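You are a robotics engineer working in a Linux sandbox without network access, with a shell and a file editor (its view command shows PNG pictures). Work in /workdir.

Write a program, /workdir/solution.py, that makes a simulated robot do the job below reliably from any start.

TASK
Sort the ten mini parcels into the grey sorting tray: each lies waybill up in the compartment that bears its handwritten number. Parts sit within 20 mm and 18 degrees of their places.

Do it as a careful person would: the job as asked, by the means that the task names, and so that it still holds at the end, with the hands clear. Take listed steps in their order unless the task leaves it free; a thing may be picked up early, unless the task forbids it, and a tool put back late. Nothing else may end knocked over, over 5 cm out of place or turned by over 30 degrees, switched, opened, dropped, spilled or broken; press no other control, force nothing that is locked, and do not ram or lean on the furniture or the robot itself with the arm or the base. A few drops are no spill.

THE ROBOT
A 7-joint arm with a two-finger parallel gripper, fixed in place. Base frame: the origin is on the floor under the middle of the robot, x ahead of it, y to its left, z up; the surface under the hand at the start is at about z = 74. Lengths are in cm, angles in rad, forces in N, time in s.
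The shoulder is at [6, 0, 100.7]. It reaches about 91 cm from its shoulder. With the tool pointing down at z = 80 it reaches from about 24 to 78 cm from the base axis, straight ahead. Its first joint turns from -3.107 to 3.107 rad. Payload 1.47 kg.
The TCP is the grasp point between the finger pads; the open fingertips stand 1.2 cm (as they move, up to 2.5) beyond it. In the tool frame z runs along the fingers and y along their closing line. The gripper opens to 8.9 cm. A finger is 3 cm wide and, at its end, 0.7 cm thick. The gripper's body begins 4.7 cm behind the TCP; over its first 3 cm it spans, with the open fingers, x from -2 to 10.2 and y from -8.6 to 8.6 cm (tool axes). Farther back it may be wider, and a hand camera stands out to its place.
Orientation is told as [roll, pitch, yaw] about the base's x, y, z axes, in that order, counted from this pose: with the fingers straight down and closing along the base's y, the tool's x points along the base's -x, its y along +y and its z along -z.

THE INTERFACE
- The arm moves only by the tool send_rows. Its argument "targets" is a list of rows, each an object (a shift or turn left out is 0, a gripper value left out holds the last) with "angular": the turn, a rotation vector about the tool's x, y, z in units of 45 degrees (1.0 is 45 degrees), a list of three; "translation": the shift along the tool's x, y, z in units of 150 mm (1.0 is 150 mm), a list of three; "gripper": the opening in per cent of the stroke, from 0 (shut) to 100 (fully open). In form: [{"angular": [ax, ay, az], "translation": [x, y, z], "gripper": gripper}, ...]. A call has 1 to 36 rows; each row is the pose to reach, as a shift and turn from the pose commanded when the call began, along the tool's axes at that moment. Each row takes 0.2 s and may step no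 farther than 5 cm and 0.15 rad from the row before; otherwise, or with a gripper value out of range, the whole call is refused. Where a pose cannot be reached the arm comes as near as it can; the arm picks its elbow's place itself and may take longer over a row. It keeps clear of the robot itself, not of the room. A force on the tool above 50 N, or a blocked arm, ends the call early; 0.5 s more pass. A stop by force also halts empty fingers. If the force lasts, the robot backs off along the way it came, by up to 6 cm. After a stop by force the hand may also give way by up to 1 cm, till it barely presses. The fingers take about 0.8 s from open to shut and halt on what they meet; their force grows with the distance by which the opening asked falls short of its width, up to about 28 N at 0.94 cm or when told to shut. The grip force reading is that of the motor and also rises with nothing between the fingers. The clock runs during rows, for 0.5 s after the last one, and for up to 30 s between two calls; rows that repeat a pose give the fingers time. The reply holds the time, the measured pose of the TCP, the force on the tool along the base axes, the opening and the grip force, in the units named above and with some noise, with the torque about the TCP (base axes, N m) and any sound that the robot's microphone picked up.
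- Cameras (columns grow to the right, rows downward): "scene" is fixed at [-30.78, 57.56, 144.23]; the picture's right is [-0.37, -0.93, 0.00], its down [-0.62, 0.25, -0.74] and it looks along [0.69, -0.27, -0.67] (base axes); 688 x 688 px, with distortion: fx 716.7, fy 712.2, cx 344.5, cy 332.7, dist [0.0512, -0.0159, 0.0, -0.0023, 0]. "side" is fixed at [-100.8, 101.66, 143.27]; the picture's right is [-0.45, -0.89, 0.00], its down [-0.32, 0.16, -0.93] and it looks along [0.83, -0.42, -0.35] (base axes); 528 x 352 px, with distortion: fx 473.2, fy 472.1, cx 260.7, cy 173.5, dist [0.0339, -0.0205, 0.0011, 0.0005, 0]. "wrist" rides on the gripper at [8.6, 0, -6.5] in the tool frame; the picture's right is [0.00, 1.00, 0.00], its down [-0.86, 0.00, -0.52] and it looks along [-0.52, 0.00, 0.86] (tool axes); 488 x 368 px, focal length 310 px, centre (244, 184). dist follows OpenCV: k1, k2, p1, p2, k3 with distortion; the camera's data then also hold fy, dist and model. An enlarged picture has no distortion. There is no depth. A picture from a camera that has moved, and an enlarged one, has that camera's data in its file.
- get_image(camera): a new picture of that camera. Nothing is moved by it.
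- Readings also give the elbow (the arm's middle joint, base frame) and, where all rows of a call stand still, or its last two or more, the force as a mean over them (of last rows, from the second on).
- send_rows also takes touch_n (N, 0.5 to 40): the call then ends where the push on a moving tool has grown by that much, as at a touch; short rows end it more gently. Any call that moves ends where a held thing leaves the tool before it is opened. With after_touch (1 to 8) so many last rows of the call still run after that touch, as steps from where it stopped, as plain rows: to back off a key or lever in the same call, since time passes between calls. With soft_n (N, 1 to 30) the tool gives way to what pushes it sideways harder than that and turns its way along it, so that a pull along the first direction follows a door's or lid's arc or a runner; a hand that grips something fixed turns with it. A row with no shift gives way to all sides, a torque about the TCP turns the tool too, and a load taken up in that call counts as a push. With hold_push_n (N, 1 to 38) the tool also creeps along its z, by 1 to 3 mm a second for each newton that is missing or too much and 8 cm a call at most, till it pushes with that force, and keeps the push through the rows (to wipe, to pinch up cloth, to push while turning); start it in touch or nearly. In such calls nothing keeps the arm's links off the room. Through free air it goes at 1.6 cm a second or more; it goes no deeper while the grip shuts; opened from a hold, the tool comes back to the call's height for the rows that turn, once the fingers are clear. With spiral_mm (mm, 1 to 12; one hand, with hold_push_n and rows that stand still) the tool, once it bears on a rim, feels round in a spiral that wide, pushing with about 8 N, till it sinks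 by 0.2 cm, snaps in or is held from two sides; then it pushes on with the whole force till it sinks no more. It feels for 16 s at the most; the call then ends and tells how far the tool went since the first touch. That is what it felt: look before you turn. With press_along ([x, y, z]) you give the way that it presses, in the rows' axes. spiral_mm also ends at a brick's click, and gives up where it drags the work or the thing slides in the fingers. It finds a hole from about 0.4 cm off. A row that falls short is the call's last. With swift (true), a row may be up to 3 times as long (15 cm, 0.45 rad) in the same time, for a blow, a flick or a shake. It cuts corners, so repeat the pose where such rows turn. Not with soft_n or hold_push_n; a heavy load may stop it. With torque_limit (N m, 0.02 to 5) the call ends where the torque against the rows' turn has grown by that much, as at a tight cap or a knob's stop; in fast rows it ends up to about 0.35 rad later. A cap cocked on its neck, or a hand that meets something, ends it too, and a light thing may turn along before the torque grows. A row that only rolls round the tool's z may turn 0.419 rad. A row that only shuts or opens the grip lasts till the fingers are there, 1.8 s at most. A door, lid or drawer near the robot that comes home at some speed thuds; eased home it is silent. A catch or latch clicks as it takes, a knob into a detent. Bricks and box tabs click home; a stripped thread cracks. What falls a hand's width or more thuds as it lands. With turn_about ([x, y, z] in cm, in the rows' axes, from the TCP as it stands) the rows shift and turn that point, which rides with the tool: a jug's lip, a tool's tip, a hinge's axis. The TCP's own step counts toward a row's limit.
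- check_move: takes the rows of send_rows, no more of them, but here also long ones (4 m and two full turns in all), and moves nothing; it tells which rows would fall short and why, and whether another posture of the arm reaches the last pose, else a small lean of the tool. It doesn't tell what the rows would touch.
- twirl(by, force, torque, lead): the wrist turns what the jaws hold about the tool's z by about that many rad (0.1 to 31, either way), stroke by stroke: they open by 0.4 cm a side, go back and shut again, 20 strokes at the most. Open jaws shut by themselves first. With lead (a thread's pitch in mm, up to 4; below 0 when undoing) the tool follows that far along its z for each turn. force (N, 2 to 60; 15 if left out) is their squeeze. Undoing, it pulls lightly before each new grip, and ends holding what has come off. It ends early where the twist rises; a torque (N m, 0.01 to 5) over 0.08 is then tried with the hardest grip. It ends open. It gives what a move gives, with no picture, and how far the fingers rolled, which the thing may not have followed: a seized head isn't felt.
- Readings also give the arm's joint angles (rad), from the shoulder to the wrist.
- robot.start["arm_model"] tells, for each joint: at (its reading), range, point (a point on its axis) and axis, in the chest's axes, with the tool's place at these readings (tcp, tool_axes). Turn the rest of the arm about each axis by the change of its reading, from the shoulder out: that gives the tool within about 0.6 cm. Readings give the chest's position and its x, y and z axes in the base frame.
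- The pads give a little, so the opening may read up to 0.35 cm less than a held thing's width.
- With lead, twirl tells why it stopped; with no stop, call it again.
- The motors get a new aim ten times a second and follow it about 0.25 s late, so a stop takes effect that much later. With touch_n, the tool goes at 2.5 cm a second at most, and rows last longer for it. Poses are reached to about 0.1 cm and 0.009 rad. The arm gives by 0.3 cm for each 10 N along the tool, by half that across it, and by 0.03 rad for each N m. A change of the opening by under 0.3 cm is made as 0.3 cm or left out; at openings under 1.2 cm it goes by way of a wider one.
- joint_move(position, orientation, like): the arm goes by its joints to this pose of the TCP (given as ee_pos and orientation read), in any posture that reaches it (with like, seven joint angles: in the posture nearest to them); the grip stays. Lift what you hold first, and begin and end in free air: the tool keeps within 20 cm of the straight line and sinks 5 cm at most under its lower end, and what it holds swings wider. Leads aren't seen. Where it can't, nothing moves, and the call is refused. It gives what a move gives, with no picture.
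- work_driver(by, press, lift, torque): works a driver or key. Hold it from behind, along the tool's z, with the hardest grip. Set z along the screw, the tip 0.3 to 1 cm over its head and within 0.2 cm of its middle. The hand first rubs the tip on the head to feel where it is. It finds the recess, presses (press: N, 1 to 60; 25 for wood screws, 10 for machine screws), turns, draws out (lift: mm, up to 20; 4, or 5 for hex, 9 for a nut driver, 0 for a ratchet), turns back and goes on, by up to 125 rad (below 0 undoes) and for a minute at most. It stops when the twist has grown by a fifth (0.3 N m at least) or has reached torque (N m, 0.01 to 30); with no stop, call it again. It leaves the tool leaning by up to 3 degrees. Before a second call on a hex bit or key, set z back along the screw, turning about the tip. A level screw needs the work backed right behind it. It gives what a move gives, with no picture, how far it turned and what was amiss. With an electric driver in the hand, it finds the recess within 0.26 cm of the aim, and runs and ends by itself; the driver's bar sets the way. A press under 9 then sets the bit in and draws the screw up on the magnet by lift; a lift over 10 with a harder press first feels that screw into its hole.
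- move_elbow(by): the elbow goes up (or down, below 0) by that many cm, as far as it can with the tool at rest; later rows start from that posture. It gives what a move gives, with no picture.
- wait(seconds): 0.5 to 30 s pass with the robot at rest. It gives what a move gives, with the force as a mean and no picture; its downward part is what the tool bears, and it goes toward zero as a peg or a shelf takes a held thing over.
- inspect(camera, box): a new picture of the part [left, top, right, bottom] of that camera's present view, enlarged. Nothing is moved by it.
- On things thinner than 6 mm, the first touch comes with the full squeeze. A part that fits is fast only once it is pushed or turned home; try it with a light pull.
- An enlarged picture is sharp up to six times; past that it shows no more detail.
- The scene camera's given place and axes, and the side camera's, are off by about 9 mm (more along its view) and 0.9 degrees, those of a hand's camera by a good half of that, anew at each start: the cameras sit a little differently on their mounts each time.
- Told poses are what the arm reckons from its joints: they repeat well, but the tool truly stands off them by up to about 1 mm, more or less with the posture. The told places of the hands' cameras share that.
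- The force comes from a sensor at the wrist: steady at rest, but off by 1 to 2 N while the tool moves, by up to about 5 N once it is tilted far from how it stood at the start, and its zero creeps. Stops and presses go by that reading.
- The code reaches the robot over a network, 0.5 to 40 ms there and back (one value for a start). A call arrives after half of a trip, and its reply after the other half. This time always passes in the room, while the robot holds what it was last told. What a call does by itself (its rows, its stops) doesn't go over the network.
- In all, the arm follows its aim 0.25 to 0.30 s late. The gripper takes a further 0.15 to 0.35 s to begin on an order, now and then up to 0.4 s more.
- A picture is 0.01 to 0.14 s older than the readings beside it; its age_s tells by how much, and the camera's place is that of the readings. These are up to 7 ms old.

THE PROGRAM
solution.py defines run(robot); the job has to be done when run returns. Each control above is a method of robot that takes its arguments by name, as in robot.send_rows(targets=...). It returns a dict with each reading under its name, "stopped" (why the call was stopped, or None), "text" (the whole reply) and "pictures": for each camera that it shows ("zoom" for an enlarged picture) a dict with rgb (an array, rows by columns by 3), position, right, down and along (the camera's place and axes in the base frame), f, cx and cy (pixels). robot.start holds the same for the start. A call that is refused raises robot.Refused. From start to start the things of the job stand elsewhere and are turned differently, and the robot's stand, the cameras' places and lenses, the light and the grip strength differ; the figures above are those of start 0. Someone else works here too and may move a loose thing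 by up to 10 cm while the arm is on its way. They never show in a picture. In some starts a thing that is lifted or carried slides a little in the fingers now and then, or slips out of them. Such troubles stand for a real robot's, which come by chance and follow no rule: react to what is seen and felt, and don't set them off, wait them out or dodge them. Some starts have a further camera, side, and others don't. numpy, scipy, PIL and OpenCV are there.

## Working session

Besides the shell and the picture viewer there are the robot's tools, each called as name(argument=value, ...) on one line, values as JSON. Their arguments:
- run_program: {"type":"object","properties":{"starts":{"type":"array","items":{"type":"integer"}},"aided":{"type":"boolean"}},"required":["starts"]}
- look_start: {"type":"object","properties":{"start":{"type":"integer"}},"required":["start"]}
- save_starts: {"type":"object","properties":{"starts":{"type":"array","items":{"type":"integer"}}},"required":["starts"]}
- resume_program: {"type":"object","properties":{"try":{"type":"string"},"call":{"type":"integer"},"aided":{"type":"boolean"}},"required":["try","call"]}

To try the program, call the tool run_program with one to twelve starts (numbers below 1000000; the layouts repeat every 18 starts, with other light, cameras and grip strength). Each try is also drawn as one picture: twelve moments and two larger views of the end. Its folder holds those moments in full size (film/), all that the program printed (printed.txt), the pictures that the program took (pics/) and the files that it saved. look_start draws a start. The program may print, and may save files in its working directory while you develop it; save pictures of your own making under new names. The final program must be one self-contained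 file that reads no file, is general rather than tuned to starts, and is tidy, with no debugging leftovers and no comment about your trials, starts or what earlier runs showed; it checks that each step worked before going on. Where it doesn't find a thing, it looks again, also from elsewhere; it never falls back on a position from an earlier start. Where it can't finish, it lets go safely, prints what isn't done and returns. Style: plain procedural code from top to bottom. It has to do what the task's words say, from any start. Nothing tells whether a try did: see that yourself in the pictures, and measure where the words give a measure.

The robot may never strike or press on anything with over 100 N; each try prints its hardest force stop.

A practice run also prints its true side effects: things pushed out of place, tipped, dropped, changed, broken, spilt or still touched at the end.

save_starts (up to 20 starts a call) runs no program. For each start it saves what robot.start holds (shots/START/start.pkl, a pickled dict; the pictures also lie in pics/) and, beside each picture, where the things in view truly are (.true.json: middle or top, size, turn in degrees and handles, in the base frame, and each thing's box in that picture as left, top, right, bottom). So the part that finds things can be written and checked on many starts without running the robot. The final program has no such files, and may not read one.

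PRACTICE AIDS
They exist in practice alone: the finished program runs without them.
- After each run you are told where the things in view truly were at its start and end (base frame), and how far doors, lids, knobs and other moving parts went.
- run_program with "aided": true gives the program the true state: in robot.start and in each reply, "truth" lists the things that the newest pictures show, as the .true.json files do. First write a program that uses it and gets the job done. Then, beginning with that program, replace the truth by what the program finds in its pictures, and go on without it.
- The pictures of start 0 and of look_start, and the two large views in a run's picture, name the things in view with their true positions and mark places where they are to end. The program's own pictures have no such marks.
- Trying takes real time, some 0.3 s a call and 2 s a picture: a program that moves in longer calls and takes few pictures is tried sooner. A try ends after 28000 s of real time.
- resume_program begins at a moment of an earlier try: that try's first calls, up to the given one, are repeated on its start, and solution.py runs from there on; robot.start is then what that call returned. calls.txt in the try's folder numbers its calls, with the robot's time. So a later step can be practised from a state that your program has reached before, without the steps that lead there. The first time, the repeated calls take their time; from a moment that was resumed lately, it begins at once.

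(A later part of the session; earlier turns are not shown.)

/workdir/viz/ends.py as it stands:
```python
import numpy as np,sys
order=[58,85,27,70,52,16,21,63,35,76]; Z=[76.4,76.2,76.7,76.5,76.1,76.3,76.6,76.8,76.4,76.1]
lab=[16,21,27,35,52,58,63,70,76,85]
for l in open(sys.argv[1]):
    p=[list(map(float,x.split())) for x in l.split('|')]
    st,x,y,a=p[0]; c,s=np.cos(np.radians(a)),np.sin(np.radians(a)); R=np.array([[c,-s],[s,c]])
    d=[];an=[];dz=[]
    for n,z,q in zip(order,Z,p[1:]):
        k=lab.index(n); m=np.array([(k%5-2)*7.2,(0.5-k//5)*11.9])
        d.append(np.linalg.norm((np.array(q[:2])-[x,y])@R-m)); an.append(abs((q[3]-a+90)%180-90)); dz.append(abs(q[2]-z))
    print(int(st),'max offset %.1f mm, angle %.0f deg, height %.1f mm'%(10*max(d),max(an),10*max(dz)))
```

run_program(starts=[90,91,200,93,94,95,96,97,98,99,100,101])

```text
start 90: the program ran to its end; ended at 794 s after 574 calls; force stops 0; side effects: none; picture: runs/033_start90/film.png
truly, at the start (base frame, cm): 
truly, at the end (base frame, cm): sorting tray middle [47.7, 26.9, 74.9], turned -43.0 degrees; mini parcel middle [33.2, 32.5, 76.4], turned -44.0 degrees; mini parcel middle [53.9, 12.4, 76.2], turned 137.0 degrees; mini parcel middle [51.9, 31.2, 76.7], turned -43.0 degrees; mini parcel middle [43.7, 22.6, 76.5], turned -44.0 degrees; mini parcel middle [62.2, 21.1, 76.1], turned -44.0 degrees; mini parcel middle [41.4, 41.1, 76.3], turned 136.0 degrees; mini parcel middle [46.6, 36.2, 76.6], turned 136.0 degrees; mini parcel middle [38.4, 27.5, 76.8], turned -43.0 degrees; mini parcel middle [57.1, 26.3, 76.4], turned -45.0 degrees; mini parcel middle [48.7, 17.3, 76.1], turned 136.0 degrees
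Trying again: a parcel was not where the fingers went for it.
All ten parcels lie waybill up in their compartments.

start 91: the program ran to its end; ended at 807 s after 590 calls; force stops 0; side effects: none; picture: runs/033_start91/film.png
truly, at the start (base frame, cm): 
truly, at the end (base frame, cm): sorting tray middle [33.8, 33.7, 74.9], turned -40.0 degrees; mini parcel middle [19.1, 38.6, 76.4], turned -41.0 degrees; mini parcel middle [41.1, 20.0, 76.2], turned -40.0 degrees; mini parcel middle [37.7, 38.3, 76.7], turned 140.0 degrees; mini parcel middle [30.1, 29.3, 76.5], turned -40.0 degrees; mini parcel middle [48.7, 29.2, 76.1], turned 140.0 degrees; mini parcel middle [26.7, 47.6, 76.3], turned -41.0 degrees; mini parcel middle [32.2, 43.0, 76.6], turned 140.0 degrees; mini parcel middle [24.6, 33.9, 76.8], turned -40.0 degrees; mini parcel middle [43.2, 33.8, 76.4], turned 139.0 degrees; mini parcel middle [35.5, 24.6, 76.1], turned -40.0 degrees
Trying again: a parcel slipped out of the fingers.
Trying again: a parcel slipped out of the fingers.
All ten parcels lie waybill up in their compartments.

start 200: the program ran to its end; ended at 963 s after 706 calls; force stops 0; side effects: none; picture: runs/033_start200/film.png
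truly, at the start (base frame, cm): 
truly, at the end (base frame, cm): sorting tray middle [45.4, 9.4, 74.9], turned 3.0 degrees; mini parcel middle [31.5, 2.8, 76.4], turned -177.0 degrees; mini parcel middle [60.1, 4.5, 76.2], turned -177.0 degrees; mini parcel middle [45.1, 15.5, 76.7], turned 4.0 degrees; mini parcel middle [45.8, 3.5, 76.5], turned -176.0 degrees; mini parcel middle [59.5, 16.1, 76.1], turned 4.0 degrees; mini parcel middle [30.7, 14.7, 76.3], turned -178.0 degrees; mini parcel middle [37.9, 14.9, 76.6], turned -178.0 degrees; mini parcel middle [38.6, 3.1, 76.8], turned -176.0 degrees; mini parcel middle [52.3, 15.6, 76.4], turned -179.0 degrees; mini parcel middle [52.9, 3.8, 76.1], turned 4.0 degrees
Trying again: a parcel was not where the fingers went for it.
Trying again: a parcel has too little room round it.
Trying again: a parcel slipped out of the fingers.
Trying again: a parcel slipped out of the fingers.
Trying again: a parcel slipped out of the fingers.
All ten parcels lie waybill up in their compartments.

start 93: the program ran to its end; ended at 788 s after 563 calls; force stops 0; side effects: none; picture: runs/033_start93/film.png
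truly, at the start (base frame, cm): 
truly, at the end (base frame, cm): sorting tray middle [48.9, 27.8, 74.9], turned -51.0 degrees; mini parcel middle [35.0, 35.1, 76.4], turned -50.0 degrees; mini parcel middle [53.3, 12.8, 76.2], turned 130.0 degrees; mini parcel middle [53.5, 31.7, 76.7], turned -51.0 degrees; mini parcel middle [44.3, 24.0, 76.5], turned 130.0 degrees; mini parcel middle [62.4, 20.3, 76.1], turned -51.0 degrees; mini parcel middle [44.3, 42.8, 76.3], turned -51.0 degrees; mini parcel middle [48.8, 37.2, 76.6], turned 129.0 degrees; mini parcel middle [39.8, 29.6, 76.8], turned -49.0 degrees; mini parcel middle [57.9, 26.1, 76.4], turned -51.0 degrees; mini parcel middle [48.9, 18.5, 76.1], turned 130.0 degrees
Trying again: a parcel slipped out of the fingers.
Trying again: a parcel slipped out of the fingers.
All ten parcels lie waybill up in their compartments.

start 94: the program ran to its end; ended at 786 s after 553 calls; force stops 0; side effects: none; picture: runs/033_start94/film.png
truly, at the start (base frame, cm): 
truly, at the end (base frame, cm): sorting tray middle [44.8, -2.9, 74.9], turned -85.0 degrees; mini parcel middle [37.7, 10.9, 76.4], turned -84.0 degrees; mini parcel middle [40.3, -17.8, 76.2], turned -85.0 degrees; mini parcel middle [50.7, -2.4, 76.7], turned 96.0 degrees; mini parcel middle [39.1, -3.5, 76.5], turned 95.0 degrees; mini parcel middle [52.0, -16.8, 76.1], turned -85.0 degrees; mini parcel middle [49.4, 11.9, 76.3], turned -85.0 degrees; mini parcel middle [50.2, 4.8, 76.6], turned -85.0 degrees; mini parcel middle [38.4, 3.7, 76.8], turned -84.0 degrees; mini parcel middle [51.5, -9.6, 76.4], turned -86.0 degrees; mini parcel middle [39.7, -10.6, 76.1], turned 95.0 degrees
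Trying again: a parcel was not where the fingers went for it.
All ten parcels lie waybill up in their compartments.

start 95: the program ran to its end; ended at 822 s after 579 calls; force stops 0; side effects: none; picture: runs/033_start95/film.png
truly, at the start (base frame, cm): 
truly, at the end (base frame, cm): sorting tray middle [46.4, 31.1, 74.9], turned -44.0 degrees; mini parcel middle [32.0, 37.0, 76.4], turned -44.0 degrees; mini parcel middle [52.7, 17.0, 76.2], turned -44.0 degrees; mini parcel middle [50.6, 35.4, 76.7], turned -44.0 degrees; mini parcel middle [42.3, 27.0, 76.5], turned 136.0 degrees; mini parcel middle [60.7, 25.6, 76.1], turned -44.0 degrees; mini parcel middle [40.2, 45.5, 76.3], turned 135.0 degrees; mini parcel middle [45.4, 40.5, 76.6], turned 135.0 degrees; mini parcel middle [37.1, 31.8, 76.8], turned 137.0 degrees; mini parcel middle [55.6, 30.6, 76.4], turned 135.0 degrees; mini parcel middle [47.5, 22.0, 76.1], turned 136.0 degrees
Trying again: a parcel slipped out of the fingers.
Trying again: a parcel slipped out of the fingers.
All ten parcels lie waybill up in their compartments.

start 96: the program ran to its end; ended at 1004 s after 730 calls; force stops 0; side effects: none; picture: runs/033_start96/film.png
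truly, at the start (base frame, cm): 
truly, at the end (base frame, cm): sorting tray middle [51.4, 3.5, 74.9], turned -83.0 degrees; mini parcel middle [44.0, 17.1, 76.4], turned -84.0 degrees; mini parcel middle [47.3, -11.4, 76.2], turned 97.0 degrees; mini parcel middle [57.3, 4.3, 76.7], turned -84.0 degrees; mini parcel middle [45.5, 2.8, 76.5], turned -83.0 degrees; mini parcel middle [58.9, -10.1, 76.1], turned -84.0 degrees; mini parcel middle [55.5, 18.5, 76.3], turned 96.0 degrees; mini parcel middle [56.5, 11.3, 76.6], turned -84.0 degrees; mini parcel middle [44.9, 9.9, 76.8], turned -83.0 degrees; mini parcel middle [57.9, -3.0, 76.4], turned -84.0 degrees; mini parcel middle [46.3, -4.4, 76.1], turned -83.0 degrees
Trying again: a parcel slipped out of the fingers.
Trying again: a parcel slipped out of the fingers.
Trying again: a parcel slipped out of the fingers.
Trying again: a parcel slipped out of the fingers.
All ten parcels lie waybill up in their compartments.

start 97: the program ran to its end; ended at 751 s after 533 calls; force stops 0; side effects: none; picture: runs/033_start97/film.png
truly, at the start (base frame, cm): 
truly, at the end (base frame, cm): sorting tray middle [45.9, 5.4, 74.9], turned -86.0 degrees; mini parcel middle [39.0, 19.4, 76.4], turned -87.0 degrees; mini parcel middle [41.0, -9.3, 76.2], turned 94.0 degrees; mini parcel middle [51.9, 5.8, 76.7], turned -86.0 degrees; mini parcel middle [40.0, 5.0, 76.5], turned -87.0 degrees; mini parcel middle [52.9, -8.6, 76.1], turned 94.0 degrees; mini parcel middle [50.8, 20.2, 76.3], turned -87.0 degrees; mini parcel middle [51.4, 13.0, 76.6], turned 93.0 degrees; mini parcel middle [39.6, 12.0, 76.8], turned 95.0 degrees; mini parcel middle [52.3, -1.4, 76.4], turned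 92.0 degrees; mini parcel middle [40.4, -2.2, 76.1], turned 94.0 degrees
All ten parcels lie waybill up in their compartments.

start 98: the program ran to its end; ended at 776 s after 547 calls; force stops 0; side effects: none; picture: runs/033_start98/film.png
truly, at the start (base frame, cm): 
truly, at the end (base frame, cm): sorting tray middle [43.5, -8.2, 74.9], turned -98.0 degrees; mini parcel middle [39.7, 6.8, 76.4], turned -98.0 degrees; mini parcel middle [35.6, -21.7, 76.2], turned -98.0 degrees; mini parcel middle [49.6, -9.4, 76.7], turned -98.0 degrees; mini parcel middle [37.7, -7.4, 76.5], turned -98.0 degrees; mini parcel middle [47.6, -23.5, 76.1], turned 81.0 degrees; mini parcel middle [51.5, 5.0, 76.3], turned -98.0 degrees; mini parcel middle [50.4, -2.3, 76.6], turned 82.0 degrees; mini parcel middle [38.6, -0.4, 76.8], turned 83.0 degrees; mini parcel middle [48.6, -16.3, 76.4], turned -99.0 degrees; mini parcel middle [36.8, -14.6, 76.1], turned -98.0 degrees
Trying again: a parcel was not where the fingers went for it.
All ten parcels lie waybill up in their compartments.

start 99: the program ran to its end; ended at 775 s after 541 calls; force stops 0; side effects: none; picture: runs/033_start99/film.png
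truly, at the start (base frame, cm): 
truly, at the end (base frame, cm): sorting tray middle [45.0, 41.5, 74.9], turned -41.0 degrees; mini parcel middle [30.2, 46.8, 76.4], turned 138.0 degrees; mini parcel middle [51.9, 27.6, 76.2], turned -42.0 degrees; mini parcel middle [49.0, 46.0, 76.7], turned 139.0 degrees; mini parcel middle [41.2, 37.2, 76.5], turned 138.0 degrees; mini parcel middle [59.5, 36.3, 76.1], turned -41.0 degrees; mini parcel middle [38.0, 55.3, 76.3], turned -42.0 degrees; mini parcel middle [43.6, 50.7, 76.6], turned 138.0 degrees; mini parcel middle [36.0, 41.9, 76.8], turned -40.0 degrees; mini parcel middle [54.4, 41.1, 76.4], turned -42.0 degrees; mini parcel middle [46.5, 32.3, 76.1], turned 138.0 degrees
All ten parcels lie waybill up in their compartments.

start 100: the program ran to its end; ended at 778 s after 544 calls; force stops 0; side effects: none; picture: runs/033_start100/film.png
truly, at the start (base frame, cm): 
truly, at the end (base frame, cm): sorting tray middle [44.7, 32.4, 74.9], turned -46.0 degrees; mini parcel middle [30.4, 39.0, 76.4], turned 133.0 degrees; mini parcel middle [50.4, 18.1, 76.2], turned -47.0 degrees; mini parcel middle [49.1, 36.7, 76.7], turned -47.0 degrees; mini parcel middle [40.4, 28.5, 76.5], turned 134.0 degrees; mini parcel middle [58.9, 26.2, 76.1], turned 134.0 degrees; mini parcel middle [39.0, 46.9, 76.3], turned 133.0 degrees; mini parcel middle [44.1, 41.8, 76.6], turned 133.0 degrees; mini parcel middle [35.4, 33.6, 76.8], turned 134.0 degrees; mini parcel middle [54.0, 31.4, 76.4], turned -47.0 degrees; mini parcel middle [45.2, 23.1, 76.1], turned -46.0 degrees
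All ten parcels lie waybill up in their compartments.

start 101: the program ran to its end; ended at 766 s after 530 calls; force stops 0; side effects: none; picture: runs/033_start101/film.png
truly, at the start (base frame, cm): 
truly, at the end (base frame, cm): sorting tray middle [37.3, 39.7, 74.9], turned -35.0 degrees; mini parcel middle [22.2, 43.3, 76.4], turned -36.0 degrees; mini parcel middle [45.6, 26.6, 76.2], turned 144.0 degrees; mini parcel middle [40.8, 44.6, 76.7], turned -36.0 degrees; mini parcel middle [34.0, 35.0, 76.5], turned 145.0 degrees; mini parcel middle [52.5, 36.2, 76.1], turned 145.0 degrees; mini parcel middle [29.2, 53.1, 76.3], turned -36.0 degrees; mini parcel middle [34.9, 48.7, 76.6], turned 144.0 degrees; mini parcel middle [28.1, 39.1, 76.8], turned -35.0 degrees; mini parcel middle [46.8, 40.7, 76.4], turned -37.0 degrees; mini parcel middle [39.6, 30.5, 76.1], turned -35.0 degrees
All ten parcels lie waybill up in their compartments.
```

```bash
cd /workdir && cat > viz/e033.txt <<'E'
90 47.7 26.9 -43|33.2 32.5 76.4 -44|53.9 12.4 76.2 137|51.9 31.2 76.7 -43|43.7 22.6 76.5 -44|62.2 21.1 76.1 -44|41.4 41.1 76.3 136|46.6 36.2 76.6 136|38.4 27.5 76.8 -43|57.1 26.3 76.4 -45|48.7 17.3 76.1 136
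91 33.8 33.7 -40|19.1 38.6 76.4 -41|41.1 20.0 76.2 -40|37.7 38.3 76.7 140|30.1 29.3 76.5 -40|48.7 29.2 76.1 140|26.7 47.6 76.3 -41|32.2 43.0 76.6 140|24.6 33.9 76.8 -40|43.2 33.8 76.4 139|35.5 24.6 76.1 -40
200 45.4 9.4 3|31.5 2.8 76.4 -177|60.1 4.5 76.2 -177|45.1 15.5 76.7 4|45.8 3.5 76.5 -176|59.5 16.1 76.1 4|30.7 14.7 76.3 -178|37.9 14.9 76.6 -178|38.6 3.1 76.8 -176|52.3 15.6 76.4 -179|52.9 3.8 76.1 4
93 48.9 27.8 -51|35.0 35.1 76.4 -50|53.3 12.8 76.2 130|53.5 31.7 76.7 -51|44.3 24.0 76.5 130|62.4 20.3 76.1 -51|44.3 42.8 76.3 -51|48.8 37.2 76.6 129|39.8 29.6 76.8 -49|57.9 26.1 76.4 -51|48.9 18.5 76.1 130
94 44.8 -2.9 -85|37.7 10.9 76.4 -84|40.3 -17.8 76.2 -85|50.7 -2.4 76.7 96|39.1 -3.5 76.5 95|52.0 -16.8 76.1 -85|49.4 11.9 76.3 -85|50.2 4.8 76.6 -85|38.4 3.7 76.8 -84|51.5 -9.6 76.4 -86|39.7 -10.6 76.1 95
95 46.4 31.1 -44|32.0 37.0 76.4 -44|52.7 17.0 76.2 -44|50.6 35.4 76.7 -44|42.3 27.0 76.5 136|60.7 25.6 76.1 -44|40.2 45.5 76.3 135|45.4 40.5 76.6 135|37.1 31.8 76.8 137|55.6 30.6 76.4 135|47.5 22.0 76.1 136
96 51.4 3.5 -83|44.0 17.1 76.4 -84|47.3 -11.4 76.2 97|57.3 4.3 76.7 -84|45.5 2.8 76.5 -83|58.9 -10.1 76.1 -84|55.5 18.5 76.3 96|56.5 11.3 76.6 -84|44.9 9.9 76.8 -83|57.9 -3.0 76.4 -84|46.3 -4.4 76.1 -83
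97 45.9 5.4 -86|39.0 19.4 76.4 -87|41.0 -9.3 76.2 94|51.9 5.8 76.7 -86|40.0 5.0 76.5 -87|52.9 -8.6 76.1 94|50.8 20.2 76.3 -87|51.4 13.0 76.6 93|39.6 12.0 76.8 95|52.3 -1.4 76.4 92|40.4 -2.2 76.1 94
98 43.5 -8.2 -98|39.7 6.8 76.4 -98|35.6 -21.7 76.2 -98|49.6 -9.4 76.7 -98|37.7 -7.4 76.5 -98|47.6 -23.5 76.1 81|51.5 5.0 76.3 -98|50.4 -2.3 76.6 82|38.6 -0.4 76.8 83|48.6 -16.3 76.4 -99|36.8 -14.6 76.1 -98
99 45.0 41.5 -41|30.2 46.8 76.4 138|51.9 27.6 76.2 -42|49.0 46.0 76.7 139|41.2 37.2 76.5 138|59.5 36.3 76.1 -41|38.0 55.3 76.3 -42|43.6 50.7 76.6 138|36.0 41.9 76.8 -40|54.4 41.1 76.4 -42|46.5 32.3 76.1 138
100 44.7 32.4 -46|30.4 39.0 76.4 133|50.4 18.1 76.2 -47|49.1 36.7 76.7 -47|40.4 28.5 76.5 134|58.9 26.2 76.1 134|39.0 46.9 76.3 133|44.1 41.8 76.6 133|35.4 33.6 76.8 134|54.0 31.4 76.4 -47|45.2 23.1 76.1 -46
101 37.3 39.7 -35|22.2 43.3 76.4 -36|45.6 26.6 76.2 144|40.8 44.6 76.7 -36|34.0 35.0 76.5 145|52.5 36.2 76.1 145|29.2 53.1 76.3 -36|34.9 48.7 76.6 144|28.1 39.1 76.8 -35|46.8 40.7 76.4 -37|39.6 30.5 76.1 -35
E
python3 viz/ends.py viz/e033.txt
cat runs/031_*/printed.txt runs/033_*/printed.txt | sed 's/\.\([A-Z]\)/.\n\1/g' | sort | uniq -c
echo tries with slips: $(grep -l slipped runs/031_*/printed.txt runs/033_*/printed.txt | wc -l)
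cmp solution.py runs/033_start90/solution.py && cmp solution.py runs/031_start78/solution.py && echo same file
grep -nE "open\(|pickle|imwrite|imread|truth|start [0-9]" solution.py
python3 - <<'E'
import cv2,glob,numpy as np,os
ims=[]
for d in sorted(glob.glob('runs/031_*')+glob.glob('runs/033_*')):
    im=cv2.resize(cv2.imread(d+'/film.png')[600:1000,695:1225],(424,320),interpolation=cv2.INTER_AREA); cv2.putText(im,os.path.basename(d),(5,312),0,0.55,(0,0,255),2); ims.append(im)
cv2.imwrite('viz/a.png',np.vstack([np.hstack(ims[i:i+4]) for i in range(0,len(ims),4)]))
E
```

```text
90 max offset 4.3 mm, angle 2 deg, height 0.0 mm
91 max offset 2.5 mm, angle 1 deg, height 0.0 mm
200 max offset 2.9 mm, angle 2 deg, height 0.0 mm
93 max offset 2.6 mm, angle 2 deg, height 0.0 mm
94 max offset 2.4 mm, angle 1 deg, height 0.0 mm
95 max offset 2.9 mm, angle 1 deg, height 0.0 mm
96 max offset 2.9 mm, angle 1 deg, height 0.0 mm
97 max offset 2.2 mm, angle 2 deg, height 0.0 mm
98 max offset 4.3 mm, angle 1 deg, height 0.0 mm
99 max offset 3.8 mm, angle 1 deg, height 0.0 mm
100 max offset 3.8 mm, angle 1 deg, height 0.0 mm
101 max offset 3.9 mm, angle 2 deg, height 0.0 mm
     24 All ten parcels lie waybill up in their compartments.
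      1 Trying again: a parcel has too little room round it.
     28 Trying again: a parcel slipped out of the fingers.
      9 Trying again: a parcel was not where the fingers went for it.
tries with slips: 10
same file
```

View /workdir/viz/a.png

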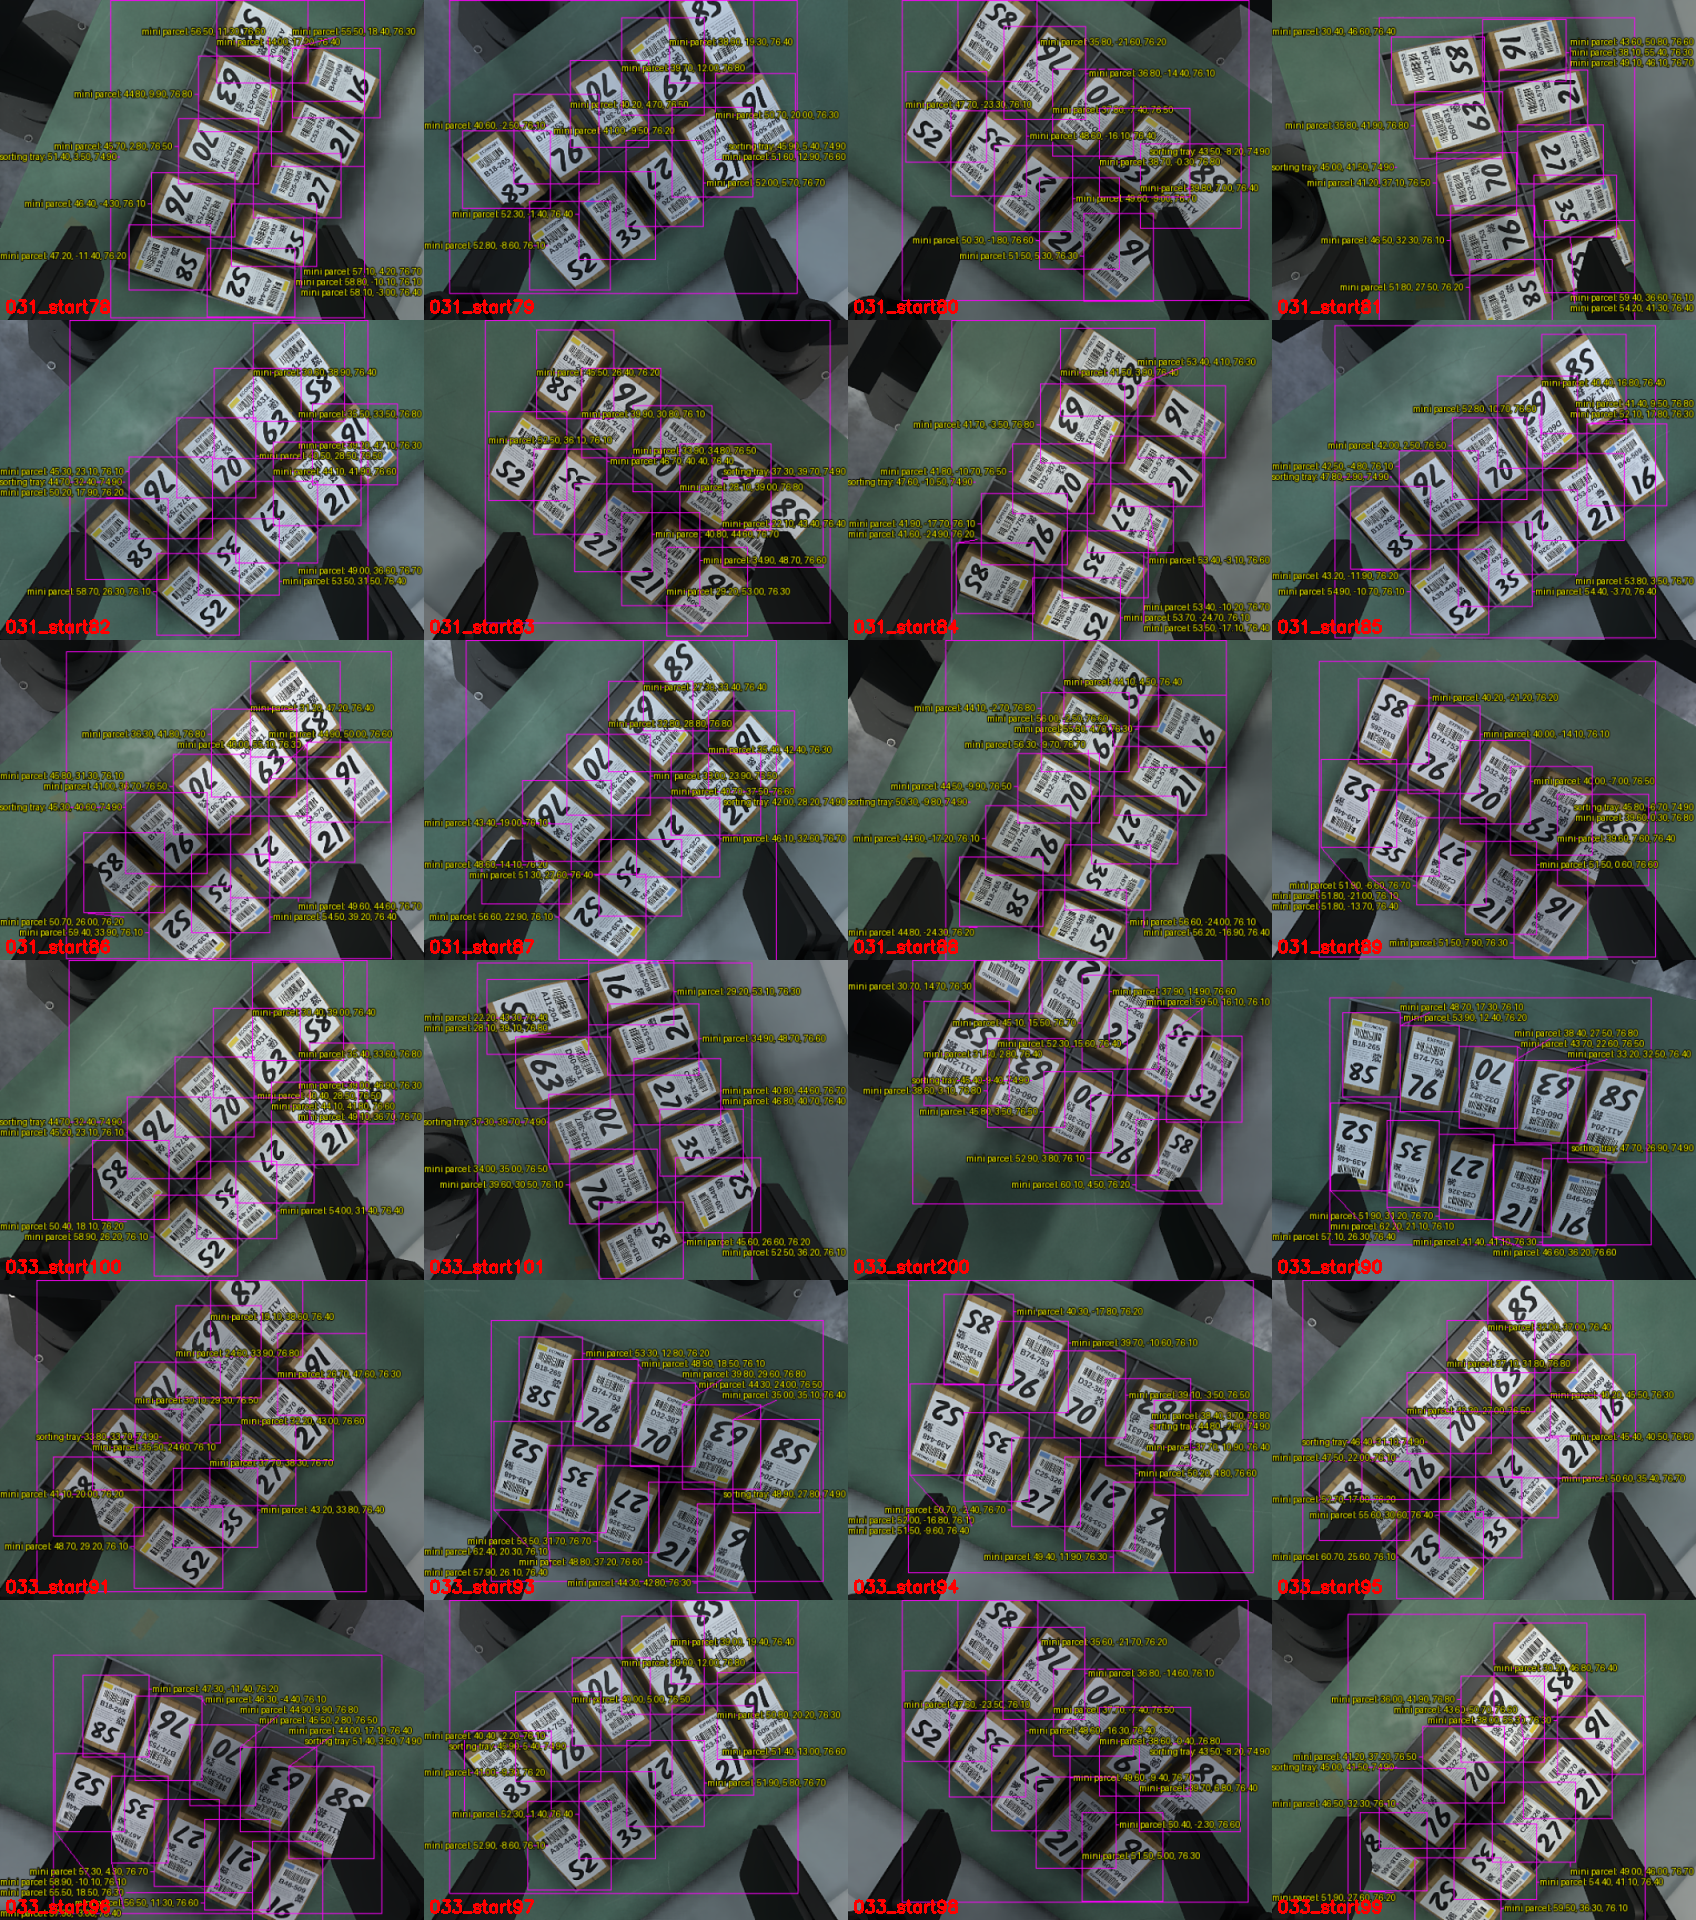

